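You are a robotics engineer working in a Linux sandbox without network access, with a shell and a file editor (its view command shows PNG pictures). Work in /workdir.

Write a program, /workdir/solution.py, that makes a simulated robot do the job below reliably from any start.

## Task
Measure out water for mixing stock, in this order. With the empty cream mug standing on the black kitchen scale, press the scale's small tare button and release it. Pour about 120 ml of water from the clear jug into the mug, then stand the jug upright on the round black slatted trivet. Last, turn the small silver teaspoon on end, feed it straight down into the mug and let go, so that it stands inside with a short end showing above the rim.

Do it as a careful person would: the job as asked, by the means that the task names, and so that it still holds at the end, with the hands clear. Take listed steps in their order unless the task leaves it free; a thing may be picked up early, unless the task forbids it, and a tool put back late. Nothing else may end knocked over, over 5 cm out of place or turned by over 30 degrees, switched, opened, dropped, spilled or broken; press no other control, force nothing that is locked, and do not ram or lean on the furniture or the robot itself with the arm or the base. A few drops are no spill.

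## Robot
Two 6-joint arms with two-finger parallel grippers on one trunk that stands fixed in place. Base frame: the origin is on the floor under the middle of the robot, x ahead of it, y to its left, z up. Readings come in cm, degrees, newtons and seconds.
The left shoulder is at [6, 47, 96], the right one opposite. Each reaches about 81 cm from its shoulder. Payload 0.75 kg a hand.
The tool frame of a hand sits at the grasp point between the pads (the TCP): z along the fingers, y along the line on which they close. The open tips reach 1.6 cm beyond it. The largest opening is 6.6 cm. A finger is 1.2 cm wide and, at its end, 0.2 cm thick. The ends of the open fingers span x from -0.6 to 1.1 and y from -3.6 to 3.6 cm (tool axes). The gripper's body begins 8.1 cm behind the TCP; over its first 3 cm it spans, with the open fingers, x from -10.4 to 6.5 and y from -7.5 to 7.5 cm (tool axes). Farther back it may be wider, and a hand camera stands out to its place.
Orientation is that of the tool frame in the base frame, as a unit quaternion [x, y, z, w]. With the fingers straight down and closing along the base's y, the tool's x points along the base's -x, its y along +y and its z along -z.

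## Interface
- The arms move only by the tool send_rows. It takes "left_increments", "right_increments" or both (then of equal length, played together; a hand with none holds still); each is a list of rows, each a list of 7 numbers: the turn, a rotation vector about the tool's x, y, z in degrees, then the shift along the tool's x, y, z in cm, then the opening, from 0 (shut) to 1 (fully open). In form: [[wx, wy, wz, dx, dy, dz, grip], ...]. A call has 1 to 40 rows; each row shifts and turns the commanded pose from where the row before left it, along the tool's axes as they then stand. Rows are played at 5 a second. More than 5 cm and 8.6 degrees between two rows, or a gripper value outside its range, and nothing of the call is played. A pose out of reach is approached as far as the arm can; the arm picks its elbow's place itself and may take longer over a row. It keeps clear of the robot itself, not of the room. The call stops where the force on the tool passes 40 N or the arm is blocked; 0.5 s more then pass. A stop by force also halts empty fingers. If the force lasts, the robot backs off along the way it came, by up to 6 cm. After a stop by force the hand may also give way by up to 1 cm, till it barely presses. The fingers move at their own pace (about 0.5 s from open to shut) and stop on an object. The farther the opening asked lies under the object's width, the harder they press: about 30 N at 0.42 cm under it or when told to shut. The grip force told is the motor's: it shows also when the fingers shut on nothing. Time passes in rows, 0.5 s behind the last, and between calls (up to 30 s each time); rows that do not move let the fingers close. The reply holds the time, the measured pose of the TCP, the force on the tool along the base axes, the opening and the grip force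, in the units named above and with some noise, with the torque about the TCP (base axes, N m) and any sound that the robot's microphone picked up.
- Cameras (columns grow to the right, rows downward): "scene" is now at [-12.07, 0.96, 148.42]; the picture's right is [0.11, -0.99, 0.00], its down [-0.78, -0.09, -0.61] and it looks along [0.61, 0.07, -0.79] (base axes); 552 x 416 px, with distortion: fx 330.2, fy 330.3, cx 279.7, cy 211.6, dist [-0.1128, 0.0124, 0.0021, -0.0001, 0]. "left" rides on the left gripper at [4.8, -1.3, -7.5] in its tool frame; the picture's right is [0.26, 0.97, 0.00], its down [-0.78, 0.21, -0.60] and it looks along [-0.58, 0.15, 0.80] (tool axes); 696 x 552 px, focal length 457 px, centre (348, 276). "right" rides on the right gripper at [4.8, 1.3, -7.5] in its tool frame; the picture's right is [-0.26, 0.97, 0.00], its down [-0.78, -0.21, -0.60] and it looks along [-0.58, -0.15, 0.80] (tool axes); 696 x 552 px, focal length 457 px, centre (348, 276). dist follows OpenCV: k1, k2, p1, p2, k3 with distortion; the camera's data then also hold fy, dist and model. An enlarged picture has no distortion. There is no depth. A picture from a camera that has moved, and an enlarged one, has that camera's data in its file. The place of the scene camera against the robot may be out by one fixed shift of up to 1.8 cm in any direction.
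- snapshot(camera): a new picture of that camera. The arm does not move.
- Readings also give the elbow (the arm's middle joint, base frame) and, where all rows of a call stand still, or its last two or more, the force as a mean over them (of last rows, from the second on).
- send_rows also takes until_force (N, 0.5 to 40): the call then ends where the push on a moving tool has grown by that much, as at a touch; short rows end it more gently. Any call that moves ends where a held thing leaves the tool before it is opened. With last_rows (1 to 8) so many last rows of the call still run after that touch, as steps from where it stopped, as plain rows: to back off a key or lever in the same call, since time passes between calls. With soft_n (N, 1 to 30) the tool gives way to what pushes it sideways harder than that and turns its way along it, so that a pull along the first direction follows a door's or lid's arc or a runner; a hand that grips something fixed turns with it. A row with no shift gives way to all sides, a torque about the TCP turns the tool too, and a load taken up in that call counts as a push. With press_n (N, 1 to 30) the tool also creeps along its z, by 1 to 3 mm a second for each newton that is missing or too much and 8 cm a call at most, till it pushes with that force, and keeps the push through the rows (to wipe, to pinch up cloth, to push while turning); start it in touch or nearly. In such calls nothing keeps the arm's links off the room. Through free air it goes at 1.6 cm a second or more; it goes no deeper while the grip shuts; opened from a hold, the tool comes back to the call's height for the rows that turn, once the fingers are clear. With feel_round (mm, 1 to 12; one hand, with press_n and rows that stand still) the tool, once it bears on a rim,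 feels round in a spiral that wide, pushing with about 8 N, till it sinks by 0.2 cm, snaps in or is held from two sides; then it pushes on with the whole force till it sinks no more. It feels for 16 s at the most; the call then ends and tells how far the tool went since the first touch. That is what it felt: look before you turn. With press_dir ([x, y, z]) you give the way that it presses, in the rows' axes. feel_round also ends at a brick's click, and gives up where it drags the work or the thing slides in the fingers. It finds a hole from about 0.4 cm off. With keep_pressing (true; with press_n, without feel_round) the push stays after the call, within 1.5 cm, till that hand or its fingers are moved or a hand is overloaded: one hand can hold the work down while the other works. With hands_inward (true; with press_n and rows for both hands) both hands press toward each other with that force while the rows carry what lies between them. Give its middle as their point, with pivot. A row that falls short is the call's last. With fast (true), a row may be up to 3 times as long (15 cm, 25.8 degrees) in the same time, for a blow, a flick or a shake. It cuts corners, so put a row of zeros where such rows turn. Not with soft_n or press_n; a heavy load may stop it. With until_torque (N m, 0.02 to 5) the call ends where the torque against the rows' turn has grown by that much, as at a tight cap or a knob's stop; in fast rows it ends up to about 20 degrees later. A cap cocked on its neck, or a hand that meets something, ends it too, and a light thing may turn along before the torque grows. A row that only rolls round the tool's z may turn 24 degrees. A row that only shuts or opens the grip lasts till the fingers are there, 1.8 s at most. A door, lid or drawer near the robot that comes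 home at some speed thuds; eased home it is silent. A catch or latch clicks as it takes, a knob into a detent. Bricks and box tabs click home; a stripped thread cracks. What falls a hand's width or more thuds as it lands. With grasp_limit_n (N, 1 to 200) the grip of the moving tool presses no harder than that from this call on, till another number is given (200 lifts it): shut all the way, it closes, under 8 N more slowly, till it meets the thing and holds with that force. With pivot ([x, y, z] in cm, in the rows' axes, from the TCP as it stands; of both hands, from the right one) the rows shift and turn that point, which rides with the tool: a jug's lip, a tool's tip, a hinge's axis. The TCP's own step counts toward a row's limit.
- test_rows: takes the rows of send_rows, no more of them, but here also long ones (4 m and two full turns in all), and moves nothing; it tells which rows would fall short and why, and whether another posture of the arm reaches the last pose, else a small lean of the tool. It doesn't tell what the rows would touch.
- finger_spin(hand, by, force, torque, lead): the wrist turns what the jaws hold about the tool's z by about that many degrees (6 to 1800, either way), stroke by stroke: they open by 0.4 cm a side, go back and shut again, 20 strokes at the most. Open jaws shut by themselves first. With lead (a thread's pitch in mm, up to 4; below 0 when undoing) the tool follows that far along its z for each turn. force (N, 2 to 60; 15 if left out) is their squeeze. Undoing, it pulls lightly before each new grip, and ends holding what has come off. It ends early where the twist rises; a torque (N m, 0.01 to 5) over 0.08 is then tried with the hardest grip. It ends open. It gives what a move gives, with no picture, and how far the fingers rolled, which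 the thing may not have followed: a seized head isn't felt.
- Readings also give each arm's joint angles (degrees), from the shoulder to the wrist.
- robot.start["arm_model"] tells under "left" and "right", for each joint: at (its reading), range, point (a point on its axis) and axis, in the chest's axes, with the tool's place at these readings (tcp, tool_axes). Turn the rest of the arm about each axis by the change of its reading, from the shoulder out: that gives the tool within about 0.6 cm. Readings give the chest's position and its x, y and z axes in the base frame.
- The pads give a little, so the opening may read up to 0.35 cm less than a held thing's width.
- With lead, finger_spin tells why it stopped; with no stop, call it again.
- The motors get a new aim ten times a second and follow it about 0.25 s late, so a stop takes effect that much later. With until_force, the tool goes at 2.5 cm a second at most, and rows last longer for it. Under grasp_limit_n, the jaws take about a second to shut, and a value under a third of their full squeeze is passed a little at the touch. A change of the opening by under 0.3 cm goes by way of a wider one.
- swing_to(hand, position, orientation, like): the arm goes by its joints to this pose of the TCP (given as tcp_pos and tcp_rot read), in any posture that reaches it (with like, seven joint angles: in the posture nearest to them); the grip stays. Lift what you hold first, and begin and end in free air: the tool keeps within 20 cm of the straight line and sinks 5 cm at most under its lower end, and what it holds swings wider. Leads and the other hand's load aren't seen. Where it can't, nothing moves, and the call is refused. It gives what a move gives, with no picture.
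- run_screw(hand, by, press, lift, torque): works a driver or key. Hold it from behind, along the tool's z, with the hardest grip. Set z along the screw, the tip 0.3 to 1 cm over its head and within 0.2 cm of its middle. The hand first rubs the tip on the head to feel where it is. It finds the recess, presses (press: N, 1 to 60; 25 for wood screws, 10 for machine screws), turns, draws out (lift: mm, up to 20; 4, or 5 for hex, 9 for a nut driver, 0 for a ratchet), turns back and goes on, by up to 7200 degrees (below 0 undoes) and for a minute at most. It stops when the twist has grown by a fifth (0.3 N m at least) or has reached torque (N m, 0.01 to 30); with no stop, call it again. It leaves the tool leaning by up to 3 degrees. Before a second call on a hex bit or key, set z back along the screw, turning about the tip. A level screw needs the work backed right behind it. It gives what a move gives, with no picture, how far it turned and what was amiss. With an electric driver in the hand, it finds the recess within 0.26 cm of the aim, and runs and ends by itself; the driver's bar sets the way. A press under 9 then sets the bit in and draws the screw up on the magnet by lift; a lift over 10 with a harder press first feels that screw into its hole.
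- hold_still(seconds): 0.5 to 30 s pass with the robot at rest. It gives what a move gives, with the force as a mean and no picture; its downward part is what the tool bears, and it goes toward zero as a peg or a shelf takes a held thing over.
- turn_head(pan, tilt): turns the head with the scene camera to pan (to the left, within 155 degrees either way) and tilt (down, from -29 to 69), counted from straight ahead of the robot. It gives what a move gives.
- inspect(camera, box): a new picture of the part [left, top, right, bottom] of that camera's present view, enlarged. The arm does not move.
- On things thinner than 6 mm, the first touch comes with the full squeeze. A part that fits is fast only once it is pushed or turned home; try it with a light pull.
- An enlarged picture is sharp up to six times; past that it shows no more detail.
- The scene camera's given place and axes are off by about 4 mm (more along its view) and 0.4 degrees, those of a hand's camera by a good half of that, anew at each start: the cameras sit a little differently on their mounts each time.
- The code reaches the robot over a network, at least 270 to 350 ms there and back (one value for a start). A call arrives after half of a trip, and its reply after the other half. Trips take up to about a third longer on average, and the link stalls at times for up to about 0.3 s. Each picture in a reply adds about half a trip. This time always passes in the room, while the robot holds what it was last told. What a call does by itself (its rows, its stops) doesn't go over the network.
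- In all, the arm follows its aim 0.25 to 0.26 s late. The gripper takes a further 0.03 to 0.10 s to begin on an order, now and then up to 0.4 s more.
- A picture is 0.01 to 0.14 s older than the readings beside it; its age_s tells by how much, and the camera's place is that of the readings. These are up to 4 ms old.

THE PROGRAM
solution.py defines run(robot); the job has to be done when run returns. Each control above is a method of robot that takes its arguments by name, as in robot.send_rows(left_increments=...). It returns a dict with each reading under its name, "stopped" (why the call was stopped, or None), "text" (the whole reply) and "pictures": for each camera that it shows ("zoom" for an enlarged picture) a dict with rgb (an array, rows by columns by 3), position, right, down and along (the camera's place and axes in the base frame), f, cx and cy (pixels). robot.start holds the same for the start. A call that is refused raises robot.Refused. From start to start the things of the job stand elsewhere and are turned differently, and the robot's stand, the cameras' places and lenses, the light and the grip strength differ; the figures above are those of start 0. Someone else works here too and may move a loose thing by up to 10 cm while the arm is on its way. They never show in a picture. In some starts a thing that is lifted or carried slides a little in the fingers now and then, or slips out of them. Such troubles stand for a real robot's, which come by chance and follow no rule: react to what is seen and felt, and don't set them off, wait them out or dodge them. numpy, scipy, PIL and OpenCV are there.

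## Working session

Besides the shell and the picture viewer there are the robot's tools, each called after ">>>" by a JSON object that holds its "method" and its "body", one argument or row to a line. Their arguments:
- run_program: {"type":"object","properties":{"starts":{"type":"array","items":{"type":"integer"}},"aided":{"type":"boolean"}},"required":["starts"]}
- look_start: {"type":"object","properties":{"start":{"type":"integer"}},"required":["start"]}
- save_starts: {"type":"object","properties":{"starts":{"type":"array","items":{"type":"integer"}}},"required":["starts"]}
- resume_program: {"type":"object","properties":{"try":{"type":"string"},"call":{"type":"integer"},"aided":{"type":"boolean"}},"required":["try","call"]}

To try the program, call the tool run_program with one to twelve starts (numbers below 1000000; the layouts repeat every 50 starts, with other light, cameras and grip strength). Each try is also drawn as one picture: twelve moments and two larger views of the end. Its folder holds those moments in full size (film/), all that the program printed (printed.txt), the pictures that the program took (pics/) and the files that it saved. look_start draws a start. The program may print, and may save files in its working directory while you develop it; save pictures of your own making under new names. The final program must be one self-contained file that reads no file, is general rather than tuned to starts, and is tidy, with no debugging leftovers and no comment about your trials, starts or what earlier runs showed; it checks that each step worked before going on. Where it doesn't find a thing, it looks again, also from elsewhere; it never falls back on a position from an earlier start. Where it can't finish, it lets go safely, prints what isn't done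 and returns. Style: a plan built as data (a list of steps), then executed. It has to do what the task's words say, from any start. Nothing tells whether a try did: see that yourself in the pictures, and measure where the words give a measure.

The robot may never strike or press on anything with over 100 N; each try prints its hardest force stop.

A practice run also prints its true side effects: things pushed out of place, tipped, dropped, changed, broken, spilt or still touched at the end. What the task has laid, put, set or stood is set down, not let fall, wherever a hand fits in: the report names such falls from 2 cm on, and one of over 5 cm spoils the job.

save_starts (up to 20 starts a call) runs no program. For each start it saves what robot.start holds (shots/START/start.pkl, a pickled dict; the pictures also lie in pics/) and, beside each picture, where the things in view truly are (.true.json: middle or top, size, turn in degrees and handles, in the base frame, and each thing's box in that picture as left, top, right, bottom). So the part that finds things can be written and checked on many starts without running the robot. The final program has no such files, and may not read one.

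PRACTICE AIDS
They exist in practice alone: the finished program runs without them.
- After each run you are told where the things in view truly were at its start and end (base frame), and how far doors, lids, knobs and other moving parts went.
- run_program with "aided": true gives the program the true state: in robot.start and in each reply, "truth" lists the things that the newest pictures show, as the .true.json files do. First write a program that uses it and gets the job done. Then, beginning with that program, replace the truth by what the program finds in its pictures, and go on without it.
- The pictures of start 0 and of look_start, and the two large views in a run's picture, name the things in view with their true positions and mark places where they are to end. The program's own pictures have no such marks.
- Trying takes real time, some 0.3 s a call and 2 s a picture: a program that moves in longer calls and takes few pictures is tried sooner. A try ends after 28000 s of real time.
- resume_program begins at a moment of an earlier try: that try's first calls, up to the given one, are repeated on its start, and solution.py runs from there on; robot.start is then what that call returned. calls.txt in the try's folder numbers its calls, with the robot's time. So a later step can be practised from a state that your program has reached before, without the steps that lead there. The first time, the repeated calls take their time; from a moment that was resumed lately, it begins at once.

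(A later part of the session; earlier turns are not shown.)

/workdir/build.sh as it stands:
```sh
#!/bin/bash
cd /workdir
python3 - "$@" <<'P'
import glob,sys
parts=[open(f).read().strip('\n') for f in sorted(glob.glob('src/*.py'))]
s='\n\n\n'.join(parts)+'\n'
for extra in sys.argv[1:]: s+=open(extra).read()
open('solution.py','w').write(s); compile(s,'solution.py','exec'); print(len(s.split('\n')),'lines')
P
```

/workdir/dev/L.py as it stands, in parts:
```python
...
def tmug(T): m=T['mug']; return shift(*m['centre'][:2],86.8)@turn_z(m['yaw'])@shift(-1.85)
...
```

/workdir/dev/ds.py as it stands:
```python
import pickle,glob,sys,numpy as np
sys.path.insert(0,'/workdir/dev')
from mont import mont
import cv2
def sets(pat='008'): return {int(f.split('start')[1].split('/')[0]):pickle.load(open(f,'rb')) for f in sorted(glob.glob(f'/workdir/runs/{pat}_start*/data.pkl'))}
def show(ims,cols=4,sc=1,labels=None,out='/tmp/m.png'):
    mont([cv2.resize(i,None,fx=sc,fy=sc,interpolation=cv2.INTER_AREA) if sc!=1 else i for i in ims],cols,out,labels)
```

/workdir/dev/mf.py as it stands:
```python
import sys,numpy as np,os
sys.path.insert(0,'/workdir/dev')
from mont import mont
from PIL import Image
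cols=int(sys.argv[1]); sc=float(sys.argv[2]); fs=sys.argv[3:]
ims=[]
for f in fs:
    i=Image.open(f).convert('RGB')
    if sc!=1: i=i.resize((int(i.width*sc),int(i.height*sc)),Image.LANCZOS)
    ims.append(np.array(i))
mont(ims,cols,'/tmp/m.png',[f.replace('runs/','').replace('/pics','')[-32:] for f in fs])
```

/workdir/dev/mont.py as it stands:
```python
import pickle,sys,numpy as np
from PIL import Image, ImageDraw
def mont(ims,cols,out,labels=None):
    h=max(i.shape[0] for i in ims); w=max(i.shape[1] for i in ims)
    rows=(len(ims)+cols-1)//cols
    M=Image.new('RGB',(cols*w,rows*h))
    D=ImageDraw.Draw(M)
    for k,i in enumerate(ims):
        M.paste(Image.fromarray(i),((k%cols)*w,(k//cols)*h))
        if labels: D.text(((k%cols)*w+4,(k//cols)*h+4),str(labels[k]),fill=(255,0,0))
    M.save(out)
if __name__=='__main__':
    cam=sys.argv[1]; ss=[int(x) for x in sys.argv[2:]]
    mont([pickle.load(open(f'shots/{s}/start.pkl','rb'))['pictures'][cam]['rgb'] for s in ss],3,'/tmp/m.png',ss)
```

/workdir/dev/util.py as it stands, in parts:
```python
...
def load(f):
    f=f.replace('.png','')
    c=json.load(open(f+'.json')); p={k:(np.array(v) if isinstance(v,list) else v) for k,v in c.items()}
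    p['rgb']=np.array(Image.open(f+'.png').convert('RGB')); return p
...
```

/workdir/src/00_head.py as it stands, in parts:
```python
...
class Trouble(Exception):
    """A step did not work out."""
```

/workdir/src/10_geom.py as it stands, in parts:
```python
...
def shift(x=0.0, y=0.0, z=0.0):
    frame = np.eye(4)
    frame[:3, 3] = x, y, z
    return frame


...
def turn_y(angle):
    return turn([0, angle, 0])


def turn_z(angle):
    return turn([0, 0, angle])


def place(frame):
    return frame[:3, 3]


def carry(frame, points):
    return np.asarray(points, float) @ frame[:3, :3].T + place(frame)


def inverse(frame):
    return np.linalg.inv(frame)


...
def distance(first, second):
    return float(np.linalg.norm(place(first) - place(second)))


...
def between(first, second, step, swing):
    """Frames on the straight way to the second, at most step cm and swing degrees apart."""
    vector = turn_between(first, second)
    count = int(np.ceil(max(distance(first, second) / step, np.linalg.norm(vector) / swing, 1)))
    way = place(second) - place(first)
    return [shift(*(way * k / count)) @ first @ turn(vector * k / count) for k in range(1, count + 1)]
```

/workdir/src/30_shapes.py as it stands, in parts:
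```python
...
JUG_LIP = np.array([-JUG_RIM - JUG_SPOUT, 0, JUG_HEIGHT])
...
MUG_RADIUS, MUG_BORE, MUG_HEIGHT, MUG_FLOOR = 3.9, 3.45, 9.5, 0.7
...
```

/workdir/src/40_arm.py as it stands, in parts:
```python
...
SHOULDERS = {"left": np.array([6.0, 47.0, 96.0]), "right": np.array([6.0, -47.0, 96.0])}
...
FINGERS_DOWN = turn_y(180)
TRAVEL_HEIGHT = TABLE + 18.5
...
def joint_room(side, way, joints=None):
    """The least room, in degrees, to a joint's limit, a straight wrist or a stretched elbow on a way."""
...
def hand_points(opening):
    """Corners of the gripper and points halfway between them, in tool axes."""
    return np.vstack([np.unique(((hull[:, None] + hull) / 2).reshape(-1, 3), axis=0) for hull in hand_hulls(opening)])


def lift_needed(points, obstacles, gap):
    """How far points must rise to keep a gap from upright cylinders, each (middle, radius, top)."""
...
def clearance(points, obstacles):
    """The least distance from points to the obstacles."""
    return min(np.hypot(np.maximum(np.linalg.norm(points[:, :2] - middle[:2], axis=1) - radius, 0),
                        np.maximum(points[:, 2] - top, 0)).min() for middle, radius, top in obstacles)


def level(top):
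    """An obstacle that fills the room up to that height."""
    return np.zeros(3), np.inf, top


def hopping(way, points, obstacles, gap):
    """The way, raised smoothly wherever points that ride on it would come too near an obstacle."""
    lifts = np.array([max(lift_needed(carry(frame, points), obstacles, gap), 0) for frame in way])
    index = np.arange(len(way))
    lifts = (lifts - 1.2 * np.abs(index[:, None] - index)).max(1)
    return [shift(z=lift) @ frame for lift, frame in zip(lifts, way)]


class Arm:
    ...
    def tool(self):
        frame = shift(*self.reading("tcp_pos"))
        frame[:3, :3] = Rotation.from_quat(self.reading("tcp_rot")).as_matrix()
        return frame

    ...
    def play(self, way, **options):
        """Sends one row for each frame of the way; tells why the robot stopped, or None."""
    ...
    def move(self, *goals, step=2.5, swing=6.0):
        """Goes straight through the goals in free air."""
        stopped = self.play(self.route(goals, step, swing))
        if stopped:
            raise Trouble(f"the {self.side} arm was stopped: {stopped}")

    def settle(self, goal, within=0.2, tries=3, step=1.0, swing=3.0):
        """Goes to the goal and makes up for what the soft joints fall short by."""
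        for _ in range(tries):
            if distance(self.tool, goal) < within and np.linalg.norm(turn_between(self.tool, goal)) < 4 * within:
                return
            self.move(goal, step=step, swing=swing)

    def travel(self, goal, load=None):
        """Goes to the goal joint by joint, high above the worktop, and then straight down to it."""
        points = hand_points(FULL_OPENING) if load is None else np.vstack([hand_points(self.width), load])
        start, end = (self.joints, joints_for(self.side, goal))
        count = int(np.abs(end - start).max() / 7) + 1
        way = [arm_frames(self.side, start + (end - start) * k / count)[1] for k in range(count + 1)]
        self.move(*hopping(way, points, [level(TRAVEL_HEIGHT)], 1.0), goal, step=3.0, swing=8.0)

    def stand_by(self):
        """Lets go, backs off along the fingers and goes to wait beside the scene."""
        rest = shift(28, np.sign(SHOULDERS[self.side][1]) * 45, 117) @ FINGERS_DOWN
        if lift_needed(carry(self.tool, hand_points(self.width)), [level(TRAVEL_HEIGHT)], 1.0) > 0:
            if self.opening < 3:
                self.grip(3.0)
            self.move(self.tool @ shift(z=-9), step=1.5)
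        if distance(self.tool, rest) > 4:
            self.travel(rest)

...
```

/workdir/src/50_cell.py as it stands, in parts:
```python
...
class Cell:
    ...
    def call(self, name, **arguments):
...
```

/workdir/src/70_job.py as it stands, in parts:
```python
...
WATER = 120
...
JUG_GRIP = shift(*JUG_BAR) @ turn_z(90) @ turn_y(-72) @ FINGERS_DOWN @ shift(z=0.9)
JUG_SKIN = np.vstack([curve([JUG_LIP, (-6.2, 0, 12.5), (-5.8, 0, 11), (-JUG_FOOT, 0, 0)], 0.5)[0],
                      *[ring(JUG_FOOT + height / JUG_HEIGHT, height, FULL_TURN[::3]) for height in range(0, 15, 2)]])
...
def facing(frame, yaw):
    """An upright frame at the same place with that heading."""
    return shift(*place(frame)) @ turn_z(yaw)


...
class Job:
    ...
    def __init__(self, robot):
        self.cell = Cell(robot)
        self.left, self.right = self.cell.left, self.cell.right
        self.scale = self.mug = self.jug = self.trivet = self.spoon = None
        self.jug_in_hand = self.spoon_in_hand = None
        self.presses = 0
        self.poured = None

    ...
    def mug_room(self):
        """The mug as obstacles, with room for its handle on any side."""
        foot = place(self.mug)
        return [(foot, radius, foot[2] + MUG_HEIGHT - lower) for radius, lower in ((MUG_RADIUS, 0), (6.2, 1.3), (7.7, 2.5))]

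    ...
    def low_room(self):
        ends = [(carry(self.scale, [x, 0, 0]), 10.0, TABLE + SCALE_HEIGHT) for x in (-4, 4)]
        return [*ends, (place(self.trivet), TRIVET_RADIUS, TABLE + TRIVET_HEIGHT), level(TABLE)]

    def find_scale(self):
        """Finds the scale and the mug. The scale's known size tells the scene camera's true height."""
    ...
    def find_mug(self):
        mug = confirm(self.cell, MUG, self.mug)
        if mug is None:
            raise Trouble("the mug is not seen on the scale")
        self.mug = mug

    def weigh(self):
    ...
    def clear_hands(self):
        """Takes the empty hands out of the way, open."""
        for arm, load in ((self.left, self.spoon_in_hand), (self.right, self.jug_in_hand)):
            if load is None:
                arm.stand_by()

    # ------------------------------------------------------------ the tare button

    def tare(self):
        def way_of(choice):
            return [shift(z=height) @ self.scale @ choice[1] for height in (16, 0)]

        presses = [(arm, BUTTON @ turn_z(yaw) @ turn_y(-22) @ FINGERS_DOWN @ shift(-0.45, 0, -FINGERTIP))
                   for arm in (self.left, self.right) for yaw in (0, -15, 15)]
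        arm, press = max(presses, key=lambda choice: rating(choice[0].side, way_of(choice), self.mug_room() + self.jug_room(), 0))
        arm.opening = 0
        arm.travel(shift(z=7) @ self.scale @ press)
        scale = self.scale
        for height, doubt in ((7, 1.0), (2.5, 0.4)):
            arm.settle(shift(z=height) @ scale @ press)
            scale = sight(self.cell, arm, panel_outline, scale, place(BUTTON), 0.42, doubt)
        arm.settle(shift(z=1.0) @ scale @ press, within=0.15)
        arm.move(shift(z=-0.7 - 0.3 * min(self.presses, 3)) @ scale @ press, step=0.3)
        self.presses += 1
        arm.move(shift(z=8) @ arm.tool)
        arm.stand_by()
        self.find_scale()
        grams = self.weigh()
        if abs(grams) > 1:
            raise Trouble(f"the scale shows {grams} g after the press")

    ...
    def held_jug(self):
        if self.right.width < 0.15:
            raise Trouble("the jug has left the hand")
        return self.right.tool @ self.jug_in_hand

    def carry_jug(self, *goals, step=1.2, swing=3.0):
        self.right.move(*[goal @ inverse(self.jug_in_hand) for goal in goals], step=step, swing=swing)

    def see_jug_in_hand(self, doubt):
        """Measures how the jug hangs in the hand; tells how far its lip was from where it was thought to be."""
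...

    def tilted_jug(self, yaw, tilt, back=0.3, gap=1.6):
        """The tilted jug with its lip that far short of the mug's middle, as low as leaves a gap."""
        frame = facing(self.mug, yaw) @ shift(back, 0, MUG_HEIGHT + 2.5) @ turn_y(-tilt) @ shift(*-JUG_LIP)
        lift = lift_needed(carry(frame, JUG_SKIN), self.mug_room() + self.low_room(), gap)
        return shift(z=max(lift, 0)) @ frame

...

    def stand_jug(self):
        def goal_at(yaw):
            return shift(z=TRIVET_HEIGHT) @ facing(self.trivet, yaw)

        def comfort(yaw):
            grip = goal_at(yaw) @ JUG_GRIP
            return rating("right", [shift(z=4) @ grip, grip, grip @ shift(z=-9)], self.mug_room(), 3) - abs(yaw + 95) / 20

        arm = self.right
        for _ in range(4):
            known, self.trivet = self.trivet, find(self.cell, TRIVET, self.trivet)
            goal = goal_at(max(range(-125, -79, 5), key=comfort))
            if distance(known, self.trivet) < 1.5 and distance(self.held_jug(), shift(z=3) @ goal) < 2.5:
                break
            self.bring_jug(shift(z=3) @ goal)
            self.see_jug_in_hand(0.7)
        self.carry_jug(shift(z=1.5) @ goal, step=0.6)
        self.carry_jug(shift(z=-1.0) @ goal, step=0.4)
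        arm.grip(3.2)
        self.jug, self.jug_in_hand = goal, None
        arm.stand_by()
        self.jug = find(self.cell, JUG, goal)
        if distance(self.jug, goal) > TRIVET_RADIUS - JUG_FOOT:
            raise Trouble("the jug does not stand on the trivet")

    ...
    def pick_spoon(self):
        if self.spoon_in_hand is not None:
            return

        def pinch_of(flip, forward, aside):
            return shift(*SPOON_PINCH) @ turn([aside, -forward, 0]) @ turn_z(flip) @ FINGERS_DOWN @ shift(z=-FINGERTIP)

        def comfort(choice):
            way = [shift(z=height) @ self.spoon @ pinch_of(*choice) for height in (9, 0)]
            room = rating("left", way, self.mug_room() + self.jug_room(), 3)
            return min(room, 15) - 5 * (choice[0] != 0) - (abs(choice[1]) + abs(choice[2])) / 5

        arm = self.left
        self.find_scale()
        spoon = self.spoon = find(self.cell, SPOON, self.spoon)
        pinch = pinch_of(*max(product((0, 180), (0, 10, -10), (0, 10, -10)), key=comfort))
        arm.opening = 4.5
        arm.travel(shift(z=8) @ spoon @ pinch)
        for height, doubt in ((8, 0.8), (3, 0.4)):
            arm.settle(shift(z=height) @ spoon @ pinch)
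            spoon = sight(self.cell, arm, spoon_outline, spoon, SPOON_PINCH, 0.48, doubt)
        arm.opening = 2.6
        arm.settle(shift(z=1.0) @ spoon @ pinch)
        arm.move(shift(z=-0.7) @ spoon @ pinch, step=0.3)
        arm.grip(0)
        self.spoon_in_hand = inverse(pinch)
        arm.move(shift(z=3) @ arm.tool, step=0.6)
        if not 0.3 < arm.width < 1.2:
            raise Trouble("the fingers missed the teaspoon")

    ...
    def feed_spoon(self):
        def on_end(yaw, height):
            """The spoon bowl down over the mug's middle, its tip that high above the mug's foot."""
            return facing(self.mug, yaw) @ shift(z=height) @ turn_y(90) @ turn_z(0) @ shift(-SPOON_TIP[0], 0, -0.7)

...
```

```bash
cd /workdir && python3 - <<'P'
exec(open('dev/L.py').read())
for run,idx in (('010_start1',[15,17,19]),('010_start7',[18,20,22])):
    F=pickle.load(open(f'runs/{run}/fits.pkl','rb'))
    for i in idx:
        f=F[i]; mug=tmug(f['T']); foot=place(mug)
        obst=[(foot, radius, foot[2] + MUG_HEIGHT - lower) for radius, lower in ((MUG_RADIUS, 0), (6.2, 1.3), (7.7, 2.5))]
        pts=carry(f['frame'],JUG_SKIN)
        print(run,i,f['nm'],[round(clearance(pts,[o]),2) for o in obst], carry(f['frame'],JUG_LIP)-foot)
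P
python3 dev/mf.py 3 0.9 runs/010_start7/fit018_jug.jpg runs/010_start7/fit022_jug.jpg runs/010_start1/fit019_jug.jpg runs/010_start7/film/*0[5-7]*
```

```text
010_start1 15 jug [np.float64(5.22), np.float64(4.21), np.float64(3.82)] [ 0.46 -0.47 20.58]
010_start1 17 jug [np.float64(2.34), np.float64(1.64), np.float64(1.45)] [ 0.8  -0.14 15.03]
010_start1 19 jug [np.float64(1.91), np.float64(1.43), np.float64(1.4)] [ 0.4  -0.23 13.67]
010_start7 18 jug [np.float64(5.59), np.float64(4.56), np.float64(4.11)] [-0.19 -1.16 20.46]
010_start7 20 jug [np.float64(3.05), np.float64(2.32), np.float64(2.1)] [ 0.2  -0.6  15.62]
010_start7 22 jug [np.float64(2.05), np.float64(1.56), np.float64(1.52)] [ 0.13 -0.71 13.41]
```

View /tmp/m.png

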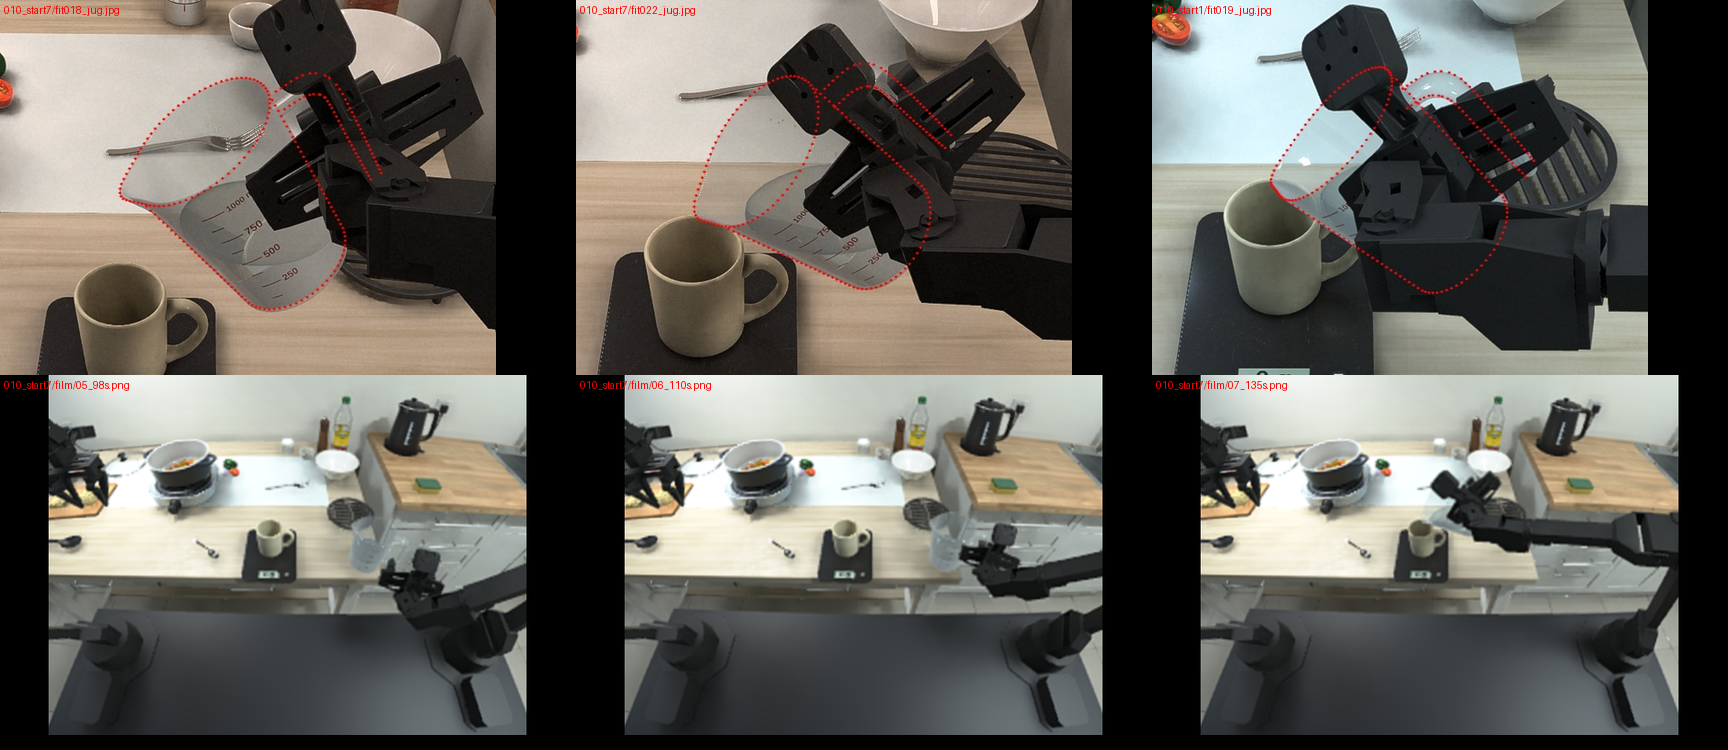

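```bash
cd /workdir && python3 - <<'P'
import re
def sub(path, old, new):
    s=open(path).read(); assert s.count(old)==1,(path,old,s.count(old)); open(path,'w').write(s.replace(old,new))
A='src/40_arm.py'; J='src/70_job.py'
s=open(A).read()
i=s.index('    def stand_by(self):')
s=s[:i]+'''    def touch_down(self, newtons):
        """Creeps straight down, by up to 3 cm, till the fingers bear on something with that force."""
        stopped = self.play([self.tool] * 9, press_n=newtons, press_dir=(-self.tool[2, :3]).tolist())
        if stopped:
            raise Trouble(f"the {self.side} arm was stopped: {stopped}")

    def stand_by(self):
        """Backs off along the fingers and a little upwards, and goes to wait beside the scene."""
        rest = shift(28, np.sign(SHOULDERS[self.side][1]) * 45, 117) @ FINGERS_DOWN
        if lift_needed(carry(self.tool, hand_points(self.width)), [level(TRAVEL_HEIGHT)], 1.0) > 0:
            self.move(shift(z=2.5) @ self.tool @ shift(z=-9), step=1.5)
        if distance(self.tool, rest) > 4:
            self.travel(rest)

    def grip(self, opening):
        self.opening = opening
        self.play([self.tool] * 3)
'''
open(A,'w').write(s)
sub(J,'''            if load is None:
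                arm.stand_by()
''','''            if load is None:
                if arm.opening < 3:
                    arm.grip(3.5)
                arm.stand_by()
''')
sub(J,'''        arm.move(shift(z=-0.7 - 0.3 * min(self.presses, 3)) @ scale @ press, step=0.3)
        self.presses += 1
        arm.move(shift(z=8) @ arm.tool)
''','''        arm.touch_down(5)
        arm.move(shift(z=8) @ arm.tool)
''')
sub(J,'''        self.presses = 0
''','')
s=open(J).read()
i=s.index('    def tilted_jug('); j=s.index('    def stand_jug(')
s=s[:i]+'''    def tilted_jug(self, yaw, tilt, back=0.6, gap=2.3):
        """The tilted jug with its lip that far short of the mug's middle, as low as leaves a gap."""
        frame = facing(self.mug, yaw) @ shift(back, 0, MUG_HEIGHT + 2.5) @ turn_y(-tilt) @ shift(*-JUG_LIP)
        lift = lift_needed(carry(frame, JUG_SKIN), self.mug_room() + self.low_room(), gap)
        return shift(z=max(lift, 0)) @ frame

    def bring_jug(self, *goals):
        """Carries the jug through the goals, over whatever is in the way."""
        way = [self.held_jug()]
        for goal in goals:
            way += between(way[-1], goal, 1.2, 2.5)
        self.carry_jug(*hopping(way, JUG_SKIN, self.mug_room() + self.low_room(), 2.5)[1:], step=2.0, swing=4.0)

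    def pour(self):
        if self.poured is not None:
            return

        def stations(yaw):
            return [self.tilted_jug(yaw, tilt, back, 3.5) for tilt, back in ((0, 13), (15, 8), (28, 3), (36, 0.6))]

        def room(yaw):
            way = stations(yaw) + [self.tilted_jug(yaw, tilt) for tilt in (55, 68)]
            return joint_room("right", [jug @ inverse(JUG_GRIP) for jug in way])

        self.find_scale()
        yaw = max(range(-100, -59, 5), key=room)
        self.bring_jug(*stations(yaw))
        try:
            tilt, grams = 36.0, self.weigh()
            while grams < WATER - 4:
                tilt = self.meter_water(yaw, self.start_flow(yaw, tilt, grams)) - 9
                self.carry_jug(self.tilted_jug(yaw, tilt, gap=4.0), swing=4.0)
                self.cell.call("hold_still", seconds=1.5)
                grams = self.weigh()
            self.poured = grams
        finally:
            self.carry_jug(*stations(yaw)[::-1])

    def tilt_jug(self, yaw, tilt):
        if tilt > 85:
            raise Trouble("the jug gives no more water")
        self.held_jug()
        self.carry_jug(self.tilted_jug(yaw, tilt), swing=2.0)

    def start_flow(self, yaw, tilt, grams):
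        """Tilts the jug, with its lip kept over the mug, till the scale's reading rises; gives the tilt."""
        while self.weigh() < grams + 2:
            if tilt < 50:
                self.find_mug()
                self.see_jug_in_hand(0.5)
            tilt += np.clip((55 - tilt) / 3, 0.8, 5)
            self.tilt_jug(yaw, tilt)
        return tilt

    def meter_water(self, yaw, tilt):
        """Keeps up a flow that slows as the amount nears, till it is time to stop; gives the tilt."""
        grams, gain = self.weigh(), 0
        while grams + gain < WATER:
            before, grams = grams, self.weigh()
            gain, missing = grams - before, WATER - grams
            if gain < min(1 + missing / 40, missing / 2):
                tilt += np.clip(missing / 80, 0.3, 0.9)
                self.tilt_jug(yaw, tilt)
                grams = self.weigh()
        return tilt

'''+s[j:]
open(J,'w').write(s)
sub(J,'''        arm.move(shift(z=-0.7) @ spoon @ pinch, step=0.3)
        arm.grip(0)
        self.spoon_in_hand = inverse(pinch)
        arm.move(shift(z=3) @ arm.tool, step=0.6)
''','''        arm.touch_down(2)
        arm.grip(0)
        self.spoon_in_hand = inverse(pinch)
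        arm.move(shift(z=5) @ arm.tool, step=0.7)
''')
sub(J,'''        arm.settle(shift(z=1.0) @ spoon @ pinch)
''','''        arm.settle(shift(z=1.4) @ spoon @ pinch)
''')
sub(J,"turn_y(90) @ turn_z(0) @","turn_y(90) @")
P
./build.sh dev/tail.py
```

```text
1208 lines
```

>>> {"method": "run_program", "body": {
  "starts": [1,7,14,38],
  "aided": true
}}

```text
start 1: the program ran to its end; ended at 309 s after 204 calls; force stops 0; side effects: none; picture: runs/011_start1/film.png
truly, at the start (base frame, cm): kitchen scale tare button middle [25.4, 0.9, 86.9], slid to -0.0 (shut 0.0, open 0.2); water jug middle [25.9, -18.6, 92.2], turned -77.0 degrees; mug middle [35.8, 4.6, 91.5], turned -90.0 degrees; trivet middle [54.0, -18.9, 85.9], turned 10.0 degrees; teaspoon middle [23.3, 24.4, 85.7], turned -61.0 degrees; mug top [35.8, 6.4, 87.5], turned -90.0 degrees; kitchen scale middle [34.0, 6.4, 85.9], turned -90.0 degrees
truly, at the end (base frame, cm): kitchen scale tare button middle [25.4, 0.9, 86.9], slid to -0.0 (shut 0.0, open 0.2); water jug middle [55.6, -20.4, 94.0], turned -95.0 degrees; mug middle [35.8, 4.6, 91.5], turned -90.0 degrees; trivet middle [54.0, -18.9, 85.9], turned 10.0 degrees; teaspoon middle [22.3, 24.4, 85.7], turned -62.0 degrees; heat knob middle [48.0, 40.8, 88.2], turned to -0.0 degrees (shut 0.0, open -250.0); sponge middle [59.0, -60.0, 92.6]; cooking pot middle [65.0, 40.0, 97.3], turned -105.0 degrees
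truly, parts that move: kitchen scale tare button slides from 0 (shut) to 2 (open) mm: -0 at the start, -0 to 2 on the way, -0 at the end; heat knob turns from 0 (shut) to -250 (open) degrees: -0 at the start, -0 to -0 on the way, -0 at the end; packet drawer slides from 0 (shut) to 330 (open) mm: 0 at the start, 0 to 0 on the way, 0 at the end
pick up the teaspoon: the fingers missed the teaspoon
pick up the teaspoon: the fingers missed the teaspoon
pick up the teaspoon: the fingers missed the teaspoon
pick up the teaspoon: the fingers missed the teaspoon
pick up the teaspoon: the fingers missed the teaspoon
Not done: pick up the teaspoon; stand the teaspoon in the mug

start 7: the program ran to its end; ended at 383 s after 234 calls; force stops 0; side effects: none; picture: runs/011_start7/film.png
truly, at the start (base frame, cm): kitchen scale tare button middle [28.9, 1.5, 86.9], slid to -0.0 (shut 0.0, open 0.2); water jug middle [36.7, -21.7, 92.2], turned 85.0 degrees; mug middle [39.3, 5.2, 91.5], turned -90.0 degrees; trivet middle [58.0, -22.4, 85.9], turned 82.0 degrees; teaspoon middle [40.5, 29.7, 85.7], turned -129.0 degrees; kitchen scale middle [37.5, 7.0, 85.9], turned -90.0 degrees
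truly, at the end (base frame, cm): water jug middle [58.1, -23.5, 94.0], turned -95.0 degrees; mug middle [39.3, 5.2, 91.5], turned -90.0 degrees; trivet middle [58.0, -22.4, 85.9], turned 82.0 degrees; teaspoon middle [40.0, 29.8, 85.7], turned -127.0 degrees; heat knob middle [58.0, 45.8, 88.2], turned to -0.0 degrees (shut 0.0, open -250.0)
truly, parts that move: kitchen scale tare button slides from 0 (shut) to 2 (open) mm: -0 at the start, -0 to 2 on the way, -0 at the end; heat knob turns from 0 (shut) to -250 (open) degrees: -0 at the start, -0 to -0 on the way, -0 at the end; packet drawer slides from 0 (shut) to 330 (open) mm: 0 at the start, 0 to 0 on the way, 0 at the end; utensil drawer slides from 0 (shut) to 330 (open) mm: 0 at the start, 0 to 0 on the way, 0 at the end
pick up the teaspoon: the fingers missed the teaspoon
pick up the teaspoon: the fingers missed the teaspoon
pick up the teaspoon: the fingers missed the teaspoon
pick up the teaspoon: the fingers missed the teaspoon
pick up the teaspoon: the fingers missed the teaspoon
Not done: pick up the teaspoon; stand the teaspoon in the mug

start 14: the program ran to its end; ended at 406 s after 280 calls; force stops 0; side effects: none; picture: runs/011_start14/film.png
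truly, at the start (base frame, cm): kitchen scale tare button middle [30.4, 1.5, 86.9], slid to -0.0 (shut 0.0, open 0.2); water jug middle [38.2, -22.0, 92.2], turned 106.0 degrees; mug middle [40.8, 5.2, 91.5], turned -90.0 degrees; trivet middle [62.5, -0.4, 85.9], turned -101.0 degrees; teaspoon middle [29.0, 38.6, 85.7], turned 156.0 degrees; kitchen scale middle [39.0, 7.0, 85.9], turned -90.0 degrees; heat knob middle [53.0, 35.8, 88.2], turned to -0.0 degrees (shut 0.0, open -250.0)
truly, at the end (base frame, cm): water jug middle [63.0, -1.7, 94.0], turned -89.0 degrees; mug middle [40.8, 5.2, 91.5], turned -90.0 degrees; trivet middle [62.5, -0.4, 85.9], turned -101.0 degrees; teaspoon middle [25.9, 38.2, 85.5], turned 166.0 degrees; heat knob middle [53.0, 35.8, 88.2], turned to -0.0 degrees (shut 0.0, open -250.0)
truly, parts that move: kitchen scale tare button slides from 0 (shut) to 2 (open) mm: -0 at the start, -0 to 2 on the way, -0 at the end; heat knob turns from 0 (shut) to -250 (open) degrees: -0 at the start, -0 to -0 on the way, -0 at the end; packet drawer slides from 0 (shut) to 330 (open) mm: 0 at the start, 0 to 0 on the way, 0 at the end; utensil drawer slides from 0 (shut) to 330 (open) mm: 0 at the start, 0 to 0 on the way, 0 at the end
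pour 120 ml into the mug: the jug is not seen in the hand
pour 120 ml into the mug: the jug is not seen in the hand
pour 120 ml into the mug: the jug is not seen in the hand
pick up the teaspoon: the fingers missed the teaspoon
pick up the teaspoon: the fingers missed the teaspoon
pick up the teaspoon: the fingers missed the teaspoon
pick up the teaspoon: the fingers missed the teaspoon
pick up the teaspoon: the fingers missed the teaspoon
Not done: pick up the teaspoon; stand the teaspoon in the mug

start 38: the program ran to its end; ended at 420 s after 284 calls; force stops 0; side effects: none; picture: runs/011_start38/film.png
truly, at the start (base frame, cm): kitchen scale tare button middle [35.4, 4.0, 86.9], slid to -0.0 (shut 0.0, open 0.2); water jug middle [36.0, -14.1, 92.2], turned -64.0 degrees; mug middle [45.8, 7.7, 91.5], turned -90.0 degrees; trivet middle [64.3, -12.5, 85.9], turned -72.0 degrees; teaspoon middle [48.1, 37.2, 85.7], turned -156.0 degrees; kitchen scale middle [44.0, 9.5, 85.9], turned -90.0 degrees
truly, at the end (base frame, cm): kitchen scale tare button middle [35.4, 4.0, 86.9], slid to -0.0 (shut 0.0, open 0.2); water jug middle [65.7, -13.8, 94.0], turned -94.0 degrees; mug middle [45.8, 7.7, 91.5], turned -90.0 degrees; trivet middle [64.3, -12.5, 85.9], turned -72.0 degrees; teaspoon middle [47.4, 37.3, 85.7], turned -156.0 degrees; heat knob middle [58.0, 40.8, 88.2], turned to -0.0 degrees (shut 0.0, open -250.0)
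truly, parts that move: kitchen scale tare button slides from 0 (shut) to 2 (open) mm: -0 at the start, -0 to 2 on the way, -0 at the end; heat knob turns from 0 (shut) to -250 (open) degrees: -0 at the start, -0 to -0 on the way, -0 at the end; packet drawer slides from 0 (shut) to 330 (open) mm: 0 at the start, 0 to 0 on the way, 0 at the end; utensil drawer slides from 0 (shut) to 330 (open) mm: 0 at the start, 0 to 0 on the way, 0 at the end
pour 120 ml into the mug: the jug is not seen in the hand
pick up the teaspoon: the fingers missed the teaspoon
pick up the teaspoon: the fingers missed the teaspoon
pick up the teaspoon: the fingers missed the teaspoon
pick up the teaspoon: the fingers missed the teaspoon
pick up the teaspoon: the fingers missed the teaspoon
Not done: pick up the teaspoon; stand the teaspoon in the mug
```

```bash
cd /workdir && for s in 1 7 14 38; do echo "## $s"; sed -n '/=== pick up/,/TROUBLE/p' runs/011_start$s/log.txt | sed -n '1,/TROUBLE/p' | tail -9 | cut -c1-215; echo; grep weigh runs/011_start$s/log.txt | awk '{printf "%s ", $NF}'; echo; done
```

```text
## 1
[133 174.8]   left rows 1 pos [21.33, 28.51, 94.5] F [1.0, -0.7, 6.1] w 4.51 q [50.4, -18.0, 0.0, 131.4, -0.1, 66.3, -9.5]  
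[134 174.8] fit#29 spoon m=0.60 at [23.  25.2 84.4] yaw -56 lean 1 moved [-0.9  0.6 -0.6] [-0.8  0.4  3.6] ctr [23.  25.2 85.1] | teaspoon:[23.3, 24.4, 85.7] yaw -61.0 tilt 0 z [85.0, 86.4]
[135 177.8]   left rows 6 pos [20.46, 29.24, 89.05] F [1.1, -0.5, 5.9] w 4.51 q [50.5, -13.4, 0.0, 139.2, 0.5, 55.0, -6.9]  
[136 177.8] fit#30 spoon m=0.61 at [23.5 25.2 84.3] yaw -56 lean 1 moved [ 0.5  0.  -0.1] [-0.4  0.1  0.2] ctr [23.5 25.2 85. ] | teaspoon:[23.3, 24.4, 85.7] yaw -61.0 tilt 0 z [85.0, 86.4]
[137 179.7]   left rows 2 pos [20.85, 29.07, 87.37] F [-0.2, -1.1, 6.4] w 2.59 q [49.4, -10.4, 0.0, 140.3, 1.4, 50.7, -7.5]  
[138 182.4]   left rows 9 pos [20.88, 29.07, 86.85] F [-0.7, -1.1, 6.8] w 2.59 q [49.3, -9.5, 0.0, 140.7, 1.5, 49.4, -7.6]  
[139 184.0]   left rows 3 pos [20.89, 29.07, 86.95] F [-1.4, 2.0, 8.5] w 0.0 q [49.3, -9.7, 0.0, 140.7, 1.5, 49.4, -7.5]  
[140 186.5]   left rows 8 pos [20.6, 29.32, 90.92] F [1.5, -0.4, -9.1] w 0.0 q [49.3, -14.7, 0.0, 136.2, 1.4, 60.9, -7.3]  
[140 186.5] TROUBLE the fingers missed the teaspoon

0 0 0 0 0 0 0 0 0 0 0 3 5 6 12 15 25 30 33 45 49 52 55 58 61 62 68 71 73 80 83 86 88 90 92 93 98 100 102 103 107 108 111 114 117 118 
## 7
[152 220.1]   left rows 1 pos [43.63, 32.95, 94.68] F [2.3, -0.2, 6.7] w 4.5 q [20.6, 11.2, 0.0, 97.4, -0.2, 71.2, -108.5]  
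[153 220.1] fit#32 spoon m=0.61 at [40.  30.1 84.8] yaw -129 lean 1 moved [-0.6  0.8 -0.2] [-0.6 -0.4  0.3] ctr [40.1 30.1 85.5] | teaspoon:[40.5, 29.7, 85.7] yaw -129.0 tilt 0 z [85.0, 86.4]
[154 223.2]   left rows 6 pos [42.95, 33.61, 89.49] F [2.9, -2.6, 7.3] w 4.5 q [19.9, 14.1, 0.0, 104.1, 0.0, 62.4, -109.2]  
[155 223.2] fit#33 spoon m=0.61 at [40.3 30.  84.9] yaw -129 lean 1 moved [ 0.3 -0.1  0. ] [-0.3 -0.1 -0.2] ctr [40.3 30.  85.6] | teaspoon:[40.5, 29.7, 85.7] yaw -129.0 tilt 0 z [85.0, 86.4]
[156 225.5]   left rows 2 pos [43.29, 33.62, 87.84] F [2.6, -2.2, 5.3] w 2.6 q [19.7, 16.3, 0.0, 104.3, 0.0, 60.3, -109.3]  
[157 228.2]   left rows 9 pos [43.34, 33.62, 87.27] F [1.6, -0.5, 6.0] w 2.6 q [19.7, 17.0, 0.0, 104.6, 0.0, 59.4, -109.4]  
[158 229.9]   left rows 3 pos [43.3, 33.65, 87.14] F [-0.8, -0.2, 3.8] w 0.0 q [19.5, 17.1, 0.0, 104.7, 0.4, 59.4, -109.8]  
[159 232.4]   left rows 8 pos [42.91, 33.83, 90.44] F [0.7, -0.9, -9.2] w 0.0 q [19.4, 14.7, 0.0, 101.2, 0.4, 67.5, -109.8]  
[159 232.4] TROUBLE the fingers missed the teaspoon

0 0 0 0 0 0 0 0 0 0 2 4 7 13 14 19 24 27 38 44 48 52 55 58 60 66 68 75 78 80 83 84 90 92 93 97 100 103 105 108 110 112 114 116 117 121 119 
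## 14
[210 284.1]   left rows 1 pos [33.56, 36.36, 94.54] F [1.6, 0.2, 7.0] w 4.49 q [21.3, -7.5, 0.0, 121.1, -0.3, 66.3, -2.6]  
[211 284.1] fit#60 spoon m=0.65 at [28.8 38.  84.7] yaw 157 lean 0 moved [-0.4 -0.2 -0.3] [-0.1 -0.   1.1] ctr [28.8 38.  85.4] | teaspoon:[29.0, 38.6, 85.7] yaw 156.0 tilt 0 z [85.0, 86.4]
[212 286.9]   left rows 6 pos [33.23, 36.2, 89.34] F [1.6, 0.8, 6.5] w 4.49 q [21.8, -2.6, 0.0, 127.0, -0.3, 55.7, -1.2]  
[213 286.9] fit#61 spoon m=0.74 at [28.9 38.1 84.7] yaw 158 lean 0 moved [ 0.1  0.2 -0.1] [-0.   0.   0.7] ctr [28.9 38.1 85.4] | teaspoon:[29.0, 38.6, 85.7] yaw 156.0 tilt 0 z [85.0, 86.4]
[214 288.9]   left rows 2 pos [33.35, 36.23, 87.7] F [1.0, -0.7, 6.3] w 2.61 q [21.4, -0.5, 0.0, 128.3, 0.2, 52.3, -0.9]  
[215 291.5]   left rows 9 pos [33.35, 36.27, 87.07] F [2.3, -0.6, 6.8] w 2.61 q [21.3, 0.3, 0.0, 128.8, 0.3, 51.0, -0.8]  
[216 293.1]   left rows 3 pos [33.34, 36.24, 87.06] F [0.6, -0.2, 8.9] w 0.0 q [21.3, 0.3, 0.0, 128.8, 0.3, 50.9, -0.8]  
[217 295.6]   left rows 8 pos [32.82, 36.48, 90.71] F [1.0, -0.9, -10.0] w 0.0 q [21.2, -3.7, 0.0, 125.1, 0.3, 60.9, -0.8]  
[217 295.6] TROUBLE the fingers missed the teaspoon

0 0 0 0 0 0 0 0 0 0 0 0 0 0 0 0 0 0 0 0 0 0 0 0 0 5 5 6 10 11 16 19 30 33 47 52 57 61 65 69 72 74 80 84 86 89 91 93 94 98 99 102 103 105 107 108 112 114 115 120 119 
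## 38
[203 255.7]   left rows 1 pos [52.71, 39.28, 89.57] F [-1.8, 0.2, 3.3] w 4.49 q [9.3, 28.5, 0.0, 81.0, 0.3, 71.9, -146.9]  
[204 255.7] fit#41 spoon m=0.58 at [48.4 37.4 85.2] yaw -156 lean 2 moved [ 0.1  0.  -0.1] [-0.2 -0.3  0. ] ctr [48.4 37.4 85.9] | teaspoon:[48.1, 37.2, 85.7] yaw -156.0 tilt 0 z [85.0, 86.4]
[205 257.7]   left rows 2 pos [52.7, 39.35, 88.34] F [4.3, -0.9, 7.0] w 2.6 q [9.0, 29.5, 0.0, 81.8, 0.7, 70.3, -147.3]  
[206 258.7]   left rows 1 pos [52.64, 39.35, 87.85] F [-1.1, -0.4, 5.1] w 2.6 q [9.0, 30.0, 0.0, 81.9, 0.7, 70.2, -147.3]  
[207 259.7]   left rows 1 pos [52.66, 39.36, 87.74] F [-2.9, 0.8, 3.2] w 2.6 q [9.2, 30.1, 0.0, 81.9, 0.2, 70.0, -146.9]  
[208 262.4]   left rows 9 pos [52.88, 39.3, 87.19] F [4.1, -0.9, 7.0] w 2.6 q [9.3, 30.5, 0.0, 82.4, 0.1, 68.5, -146.8]  
[209 264.0]   left rows 3 pos [52.81, 39.31, 86.92] F [-8.0, 0.8, 3.9] w 0.0 q [9.3, 30.8, 0.0, 82.4, 0.1, 68.5, -146.8]  
[210 266.4]   left rows 8 pos [52.26, 39.4, 89.66] F [-2.3, 0.6, -9.8] w 0.0 q [9.3, 29.6, 0.0, 78.9, 0.1, 75.9, -146.8]  
[210 266.4] TROUBLE the fingers missed the teaspoon

0 0 0 0 0 0 0 0 0 0 0 0 0 0 0 3 9 13 15 21 24 33 37 40 43 46 48 54 57 60 61 68 73 77 80 83 85 88 90 92 93 97 99 101 102 106 108 110 112 113 116 117 119 115 115 115 115 115 115 115 115 115 115 115 115 115 119 122 127 
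```

```bash
cd /workdir && for s in 1 14; do echo "## $s"; sed -n '/=== tare/,/=== turn/p' runs/011_start$s/log.txt | grep rows | sed -n '4,9p' | cut -c1-150; done; grep -B4 "TROUBLE the jug is not" runs/011_start14/log.txt runs/011_start38/log.txt | grep -E "jug m" | cut -c1-260
```

```text
## 1
[ 18  33.4]   right rows 2 pos [25.69, 0.49, 90.16] F [1.8, 3.5, 6.3] w 0.0 q [74.8, 27.8, 0.0, 84.0, -22.5, 58.5, 69.5]  
[ 19  34.5]   right rows 1 pos [25.52, 0.58, 90.1] F [0.7, 0.9, 4.5] w 0.0 q [75.0, 27.8, 0.0, 84.1, -22.6, 58.3, 69.7]  
[ 20  37.1]   right rows 9 pos [25.48, 0.61, 88.9] F [-3.5, -9.9, 7.5] w 0.0 q [75.1, 28.7, 0.0, 85.1, -23.4, 56.5, 70.8]  
[ 21  38.7]   right rows 4 pos [25.42, 0.33, 94.17] F [-0.2, -2.4, -8.8] w 0.0 q [75.1, 26.3, 0.0, 78.2, -20.8, 67.6, 65.6]  
[ 22  41.2]   right rows 8 pos [22.22, -0.16, 105.21] F [0.3, -1.2, -8.3] w 0.0 q [78.8, 21.5, 0.0, 64.5, -19.9, 86.2, 62.8]  
[ 23  46.8]   right rows 24 pos [28.3, -45.74, 116.81] F [10.2, 1.3, 8.3] w 0.0 q [1.1, -22.0, 0.0, 91.1, 2.6, 110.8, 2.0]  
## 14
[ 16  29.5]   right rows 1 pos [30.71, 1.18, 95.46] F [2.2, 4.2, 1.9] w 0.0 q [69.2, 29.4, 0.0, 70.6, -18.9, 68.0, 59.5]  
[ 18  32.4]   right rows 5 pos [29.91, 2.51, 92.29] F [0.7, 2.5, 5.3] w 0.0 q [71.1, 31.1, 0.0, 74.6, -22.1, 60.5, 67.4]  
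[ 19  33.5]   right rows 1 pos [29.82, 2.6, 91.59] F [1.8, 4.5, 5.8] w 0.0 q [71.2, 31.6, 0.0, 75.1, -22.3, 59.6, 68.0]  
[ 21  35.8]   right rows 2 pos [29.58, 2.56, 90.09] F [1.7, 3.6, 5.6] w 0.0 q [71.5, 32.5, 0.0, 76.6, -23.2, 57.8, 69.2]  
[ 22  38.5]   right rows 9 pos [29.5, 2.61, 88.96] F [-0.5, -1.9, 10.4] w 0.0 q [71.7, 33.2, 0.0, 77.9, -24.1, 55.8, 70.5]  
[ 23  40.1]   right rows 4 pos [29.43, 2.46, 93.98] F [0.0, -1.8, -7.1] w 0.0 q [71.7, 31.6, 0.0, 70.3, -21.5, 66.9, 65.2]  
runs/011_start14/log.txt-[ 76 127.3] fit#24 jug m=0.11 at [38.9 -8.4 97.4] yaw -100 lean 47 moved [0.5 0.3 0.7] [-0.8  2.  -0.2] ctr [ 39.7  -4.4 103.6] | water jug:[39.1, -4.6, 102.0] yaw -97.0 tilt 48 z [90.6, 113.4]
runs/011_start14/log.txt-[ 92 148.9] fit#32 jug m=0.30 at [38.5 -8.9 96.3] yaw -100 lean 46 moved [-0.  -0.  -0.1] [-0.1  0.3 -0.1] ctr [ 39.3  -4.9 102.6] | water jug:[39.3, -4.6, 102.0] yaw -98.0 tilt 45 z [90.6, 113.3]
runs/011_start14/log.txt-[112 174.7] fit#42 jug m=0.29 at [38.5 -9.2 96.4] yaw -100 lean 49 moved [-0.  0. -0.] [0. 0. 0.] ctr [ 39.2  -4.9 102.4] | water jug:[39.0, -4.6, 102.0] yaw -98.0 tilt 49 z [90.6, 113.3]
runs/011_start38/log.txt-[ 66 112.9] fit#20 jug m=0.32 at [44.2 -6.2 96.2] yaw -99 lean 41 moved [ 0.  -0.1 -0. ] [-0.  -0.   0.2] ctr [ 44.9  -2.7 102.8] | water jug:[44.6, -2.3, 102.2] yaw -96.0 tilt 40 z [91.0, 113.5]
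```

```bash
cd /workdir && sed -n '/=== pour/,/=== stand the jug/p' runs/011_start38/log.txt | tail -62 | cut -c1-140; ls runs/011_start38/pics | grep png | tail -100 | tr '\n' ' '
```

```text
[117 162.2] weigh 57
[118 162.2] weigh 60
[119 162.2] weigh 61
[120 165.2]   right rows 1 pos [50.04, -3.64, 110.68] F [-12.3, -23.9, -9.8] w 0.57 q [61.4, 32.7, 0.0, 64.5, -82.0, 64.7, 33.6]  
[121 165.2] weigh 68
[122 165.2] weigh 73
[123 165.2] weigh 77
[124 165.2] weigh 80
[125 165.2] weigh 83
[126 165.2] weigh 85
[127 165.2] weigh 88
[128 165.2] weigh 90
[129 165.2] weigh 92
[130 165.2] weigh 93
[131 171.1]   right rows 1 pos [50.08, -3.57, 110.99] F [-10.2, -21.4, -7.4] w 0.57 q [61.4, 32.9, 0.0, 64.1, -82.6, 64.8, 33.5]  
[132 171.1] weigh 97
[133 171.1] weigh 99
[134 171.1] weigh 101
[135 171.1] weigh 102
[136 174.1]   right rows 1 pos [50.05, -3.62, 111.0] F [-9.6, -20.9, -9.1] w 0.57 q [61.5, 33.0, 0.0, 63.8, -82.5, 65.3, 32.9]  
[137 174.1] weigh 106
[138 174.1] weigh 108
[139 174.1] weigh 110
[140 174.1] weigh 112
[141 174.1] weigh 113
[142 177.6]   right rows 1 pos [50.07, -3.52, 110.99] F [-11.8, -24.5, -9.0] w 0.57 q [61.5, 33.3, 0.0, 63.5, -82.5, 65.3, 32.8]  
[143 177.6] weigh 116
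[144 177.6] weigh 117
[145 179.6]   right rows 1 pos [50.07, -3.43, 111.0] F [-11.7, -24.0, -9.1] w 0.57 q [61.5, 33.4, 0.0, 62.9, -81.8, 65.4, 32.0]  
[146 179.6] weigh 119
[147 181.7]   right rows 3 pos [50.58, -4.29, 109.76] F [13.0, 25.7, -3.0] w 0.57 q [60.2, 31.8, 0.0, 66.3, -79.8, 62.7, 38.4]  
[149 184.1] weigh 115
[150 184.1] weigh 115
[151 186.1]   right rows 1 pos [50.32, -4.98, 109.89] F [13.2, 25.9, -2.9] w 0.57 q [60.1, 30.0, 0.0, 69.6, -81.6, 62.1, 42.2]  
[152 186.1] weigh 115
[153 187.6]   right rows 1 pos [50.29, -5.02, 109.97] F [3.8, 6.1, -10.5] w 0.57 q [60.1, 29.9, 0.0, 69.7, -81.7, 62.2, 41.3]  
[154 187.6] weigh 115
[155 189.2]   right rows 1 pos [50.28, -4.93, 110.71] F [-3.9, -8.2, -12.4] w 0.57 q [60.2, 29.9, 0.0, 68.8, -82.0, 62.5, 40.4]  
[156 189.2] weigh 115
[157 190.9]   right rows 1 pos [50.15, -4.75, 111.44] F [-7.1, -16.7, -10.3] w 0.57 q [60.5, 29.9, 0.0, 67.7, -82.0, 63.0, 39.0]  
[158 190.9] weigh 115
[159 192.4]   right rows 1 pos [50.18, -4.58, 111.21] F [-11.7, -23.6, -10.3] w 0.55 q [60.7, 30.7, 0.0, 66.7, -81.8, 63.8, 38.2]  
[160 192.4] weigh 115
[161 193.9]   right rows 1 pos [50.23, -4.33, 110.55] F [-6.6, -12.3, -3.7] w 0.55 q [60.8, 31.5, 0.0, 66.6, -81.9, 63.8, 37.5]  
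[162 193.9] weigh 115
[163 195.4]   right rows 1 pos [50.12, -4.04, 110.3] F [-11.3, -23.1, -7.8] w 0.55 q [61.0, 31.9, 0.0, 66.4, -82.2, 63.8, 36.5]  
[164 195.4] weigh 115
[165 197.0]   right rows 1 pos [50.14, -3.88, 110.68] F [-11.6, -23.8, -7.8] w 0.55 q [61.2, 32.6, 0.0, 64.8, -82.1, 64.6, 34.8]  
[166 197.0] weigh 115
[167 198.5]   right rows 1 pos [50.09, -3.8, 110.7] F [-9.3, -21.2, -7.2] w 0.55 q [61.3, 32.7, 0.0, 64.6, -82.2, 64.9, 34.6]  
[168 198.5] weigh 115
[169 200.0]   right rows 1 pos [50.04, -3.61, 110.74] F [-8.4, -17.9, -7.6] w 0.55 q [61.4, 32.9, 0.0, 64.3, -82.3, 64.9, 33.5]  
[170 200.0] weigh 115
[171 201.5]   right rows 1 pos [50.07, -3.46, 111.04] F [-12.5, -25.4, -8.8] w 0.55 q [61.5, 33.3, 0.0, 63.3, -82.3, 65.2, 31.8]  
[172 201.5] weigh 115
[173 203.0]   right rows 1 pos [50.0, -3.25, 111.19] F [-12.5, -25.1, -9.2] w 0.55 q [61.8, 33.9, 0.0, 62.0, -82.3, 66.0, 31.0]  
[174 203.0] weigh 119
[175 203.0] weigh 122
[176 205.4]   right rows 3 pos [50.47, -4.14, 109.81] F [14.1, 26.7, -3.9] w 0.55 q [60.5, 32.3, 0.0, 65.5, -80.0, 63.4, 37.9]  
[178 207.8] weigh 127
[179 214.1]   right rows 25 pos [53.17, -19.57, 99.65] F [14.4, 14.0, -10.4] w 0.55 q [39.4, 13.9, 0.0, 113.3, -122.3, 31.2, 137.2]  
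[179 214.1] === stand the jug on the trivet
096_zoom.png 099_zoom.png 100_zoom.png 101_zoom.png 103_zoom.png 104_zoom.png 105_zoom.png 107_zoom.png 110_zoom.png 112_zoom.png 114_zoom.png 116_zoom.png 118_zoom.png 121_zoom.png 122_zoom.png 123_zoom.png 124_zoom.png 126_zoom.png 127_zoom.png 129_zoom.png 130_zoom.png 131_zoom.png 132_zoom.png 133_zoom.png 134_zoom.png 137_zoom.png 138_zoom.png 139_zoom.png 140_zoom.png 142_zoom.png 143_zoom.png 144_zoom.png 145_zoom.png 146_zoom.png 147_zoom.png 148_zoom.png 149_zoom.png 150_zoom.png 151_zoom.png 154_zoom.png 155_zoom.png 156_zoom.png 157_zoom.png 159_zoom.png 160_zoom.png 161_zoom.png 162_zoom.png 163_zoom.png 165_zoom.png 166_zoom.png 168_zoom.png 172_zoom.png 173_zoom.png 175_zoom.png 177_zoom.png 179_zoom.png 182_zoom.png 184_zoom.png 186_zoom.png 188_zoom.png 190_zoom.png 192_zoom.png 194_zoom.png 197_zoom.png 199_zoom.png 200_zoom.png 203_zoom.png 206_zoom.png 208_zoom.png 209_zoom.png 211_zoom.png 212_zoom.png 219_zoom.png 220_zoom.png 222_zoom.png 224_scene.png 225_zoom.png 226_zoom.png 229_left.png 233_left.png 244_zoom.png 245_zoom.png 246_zoom.png 252_left.png 255_left.png 264_zoom.png 265_zoom.png 266_zoom.png 272_left.png 275_left.png 284_zoom.png 285_zoom.png 286_zoom.png 291_left.png 294_left.png 303_zoom.png 304_zoom.png 305_zoom.png 310_left.png 313_left.png 
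```

```bash
cd /workdir && P=runs/011_start38/pics; python3 dev/mf.py 6 0.45 $P/{162,163,165,166,168,172,173,175,194,197,199,200,203}_zoom.png runs/011_start14/fit024_jug.jpg runs/011_start14/fit032_jug.jpg runs/011_start14/fit023_mug.jpg runs/011_start38/fit020_jug.jpg
```

```text
(no output)
```

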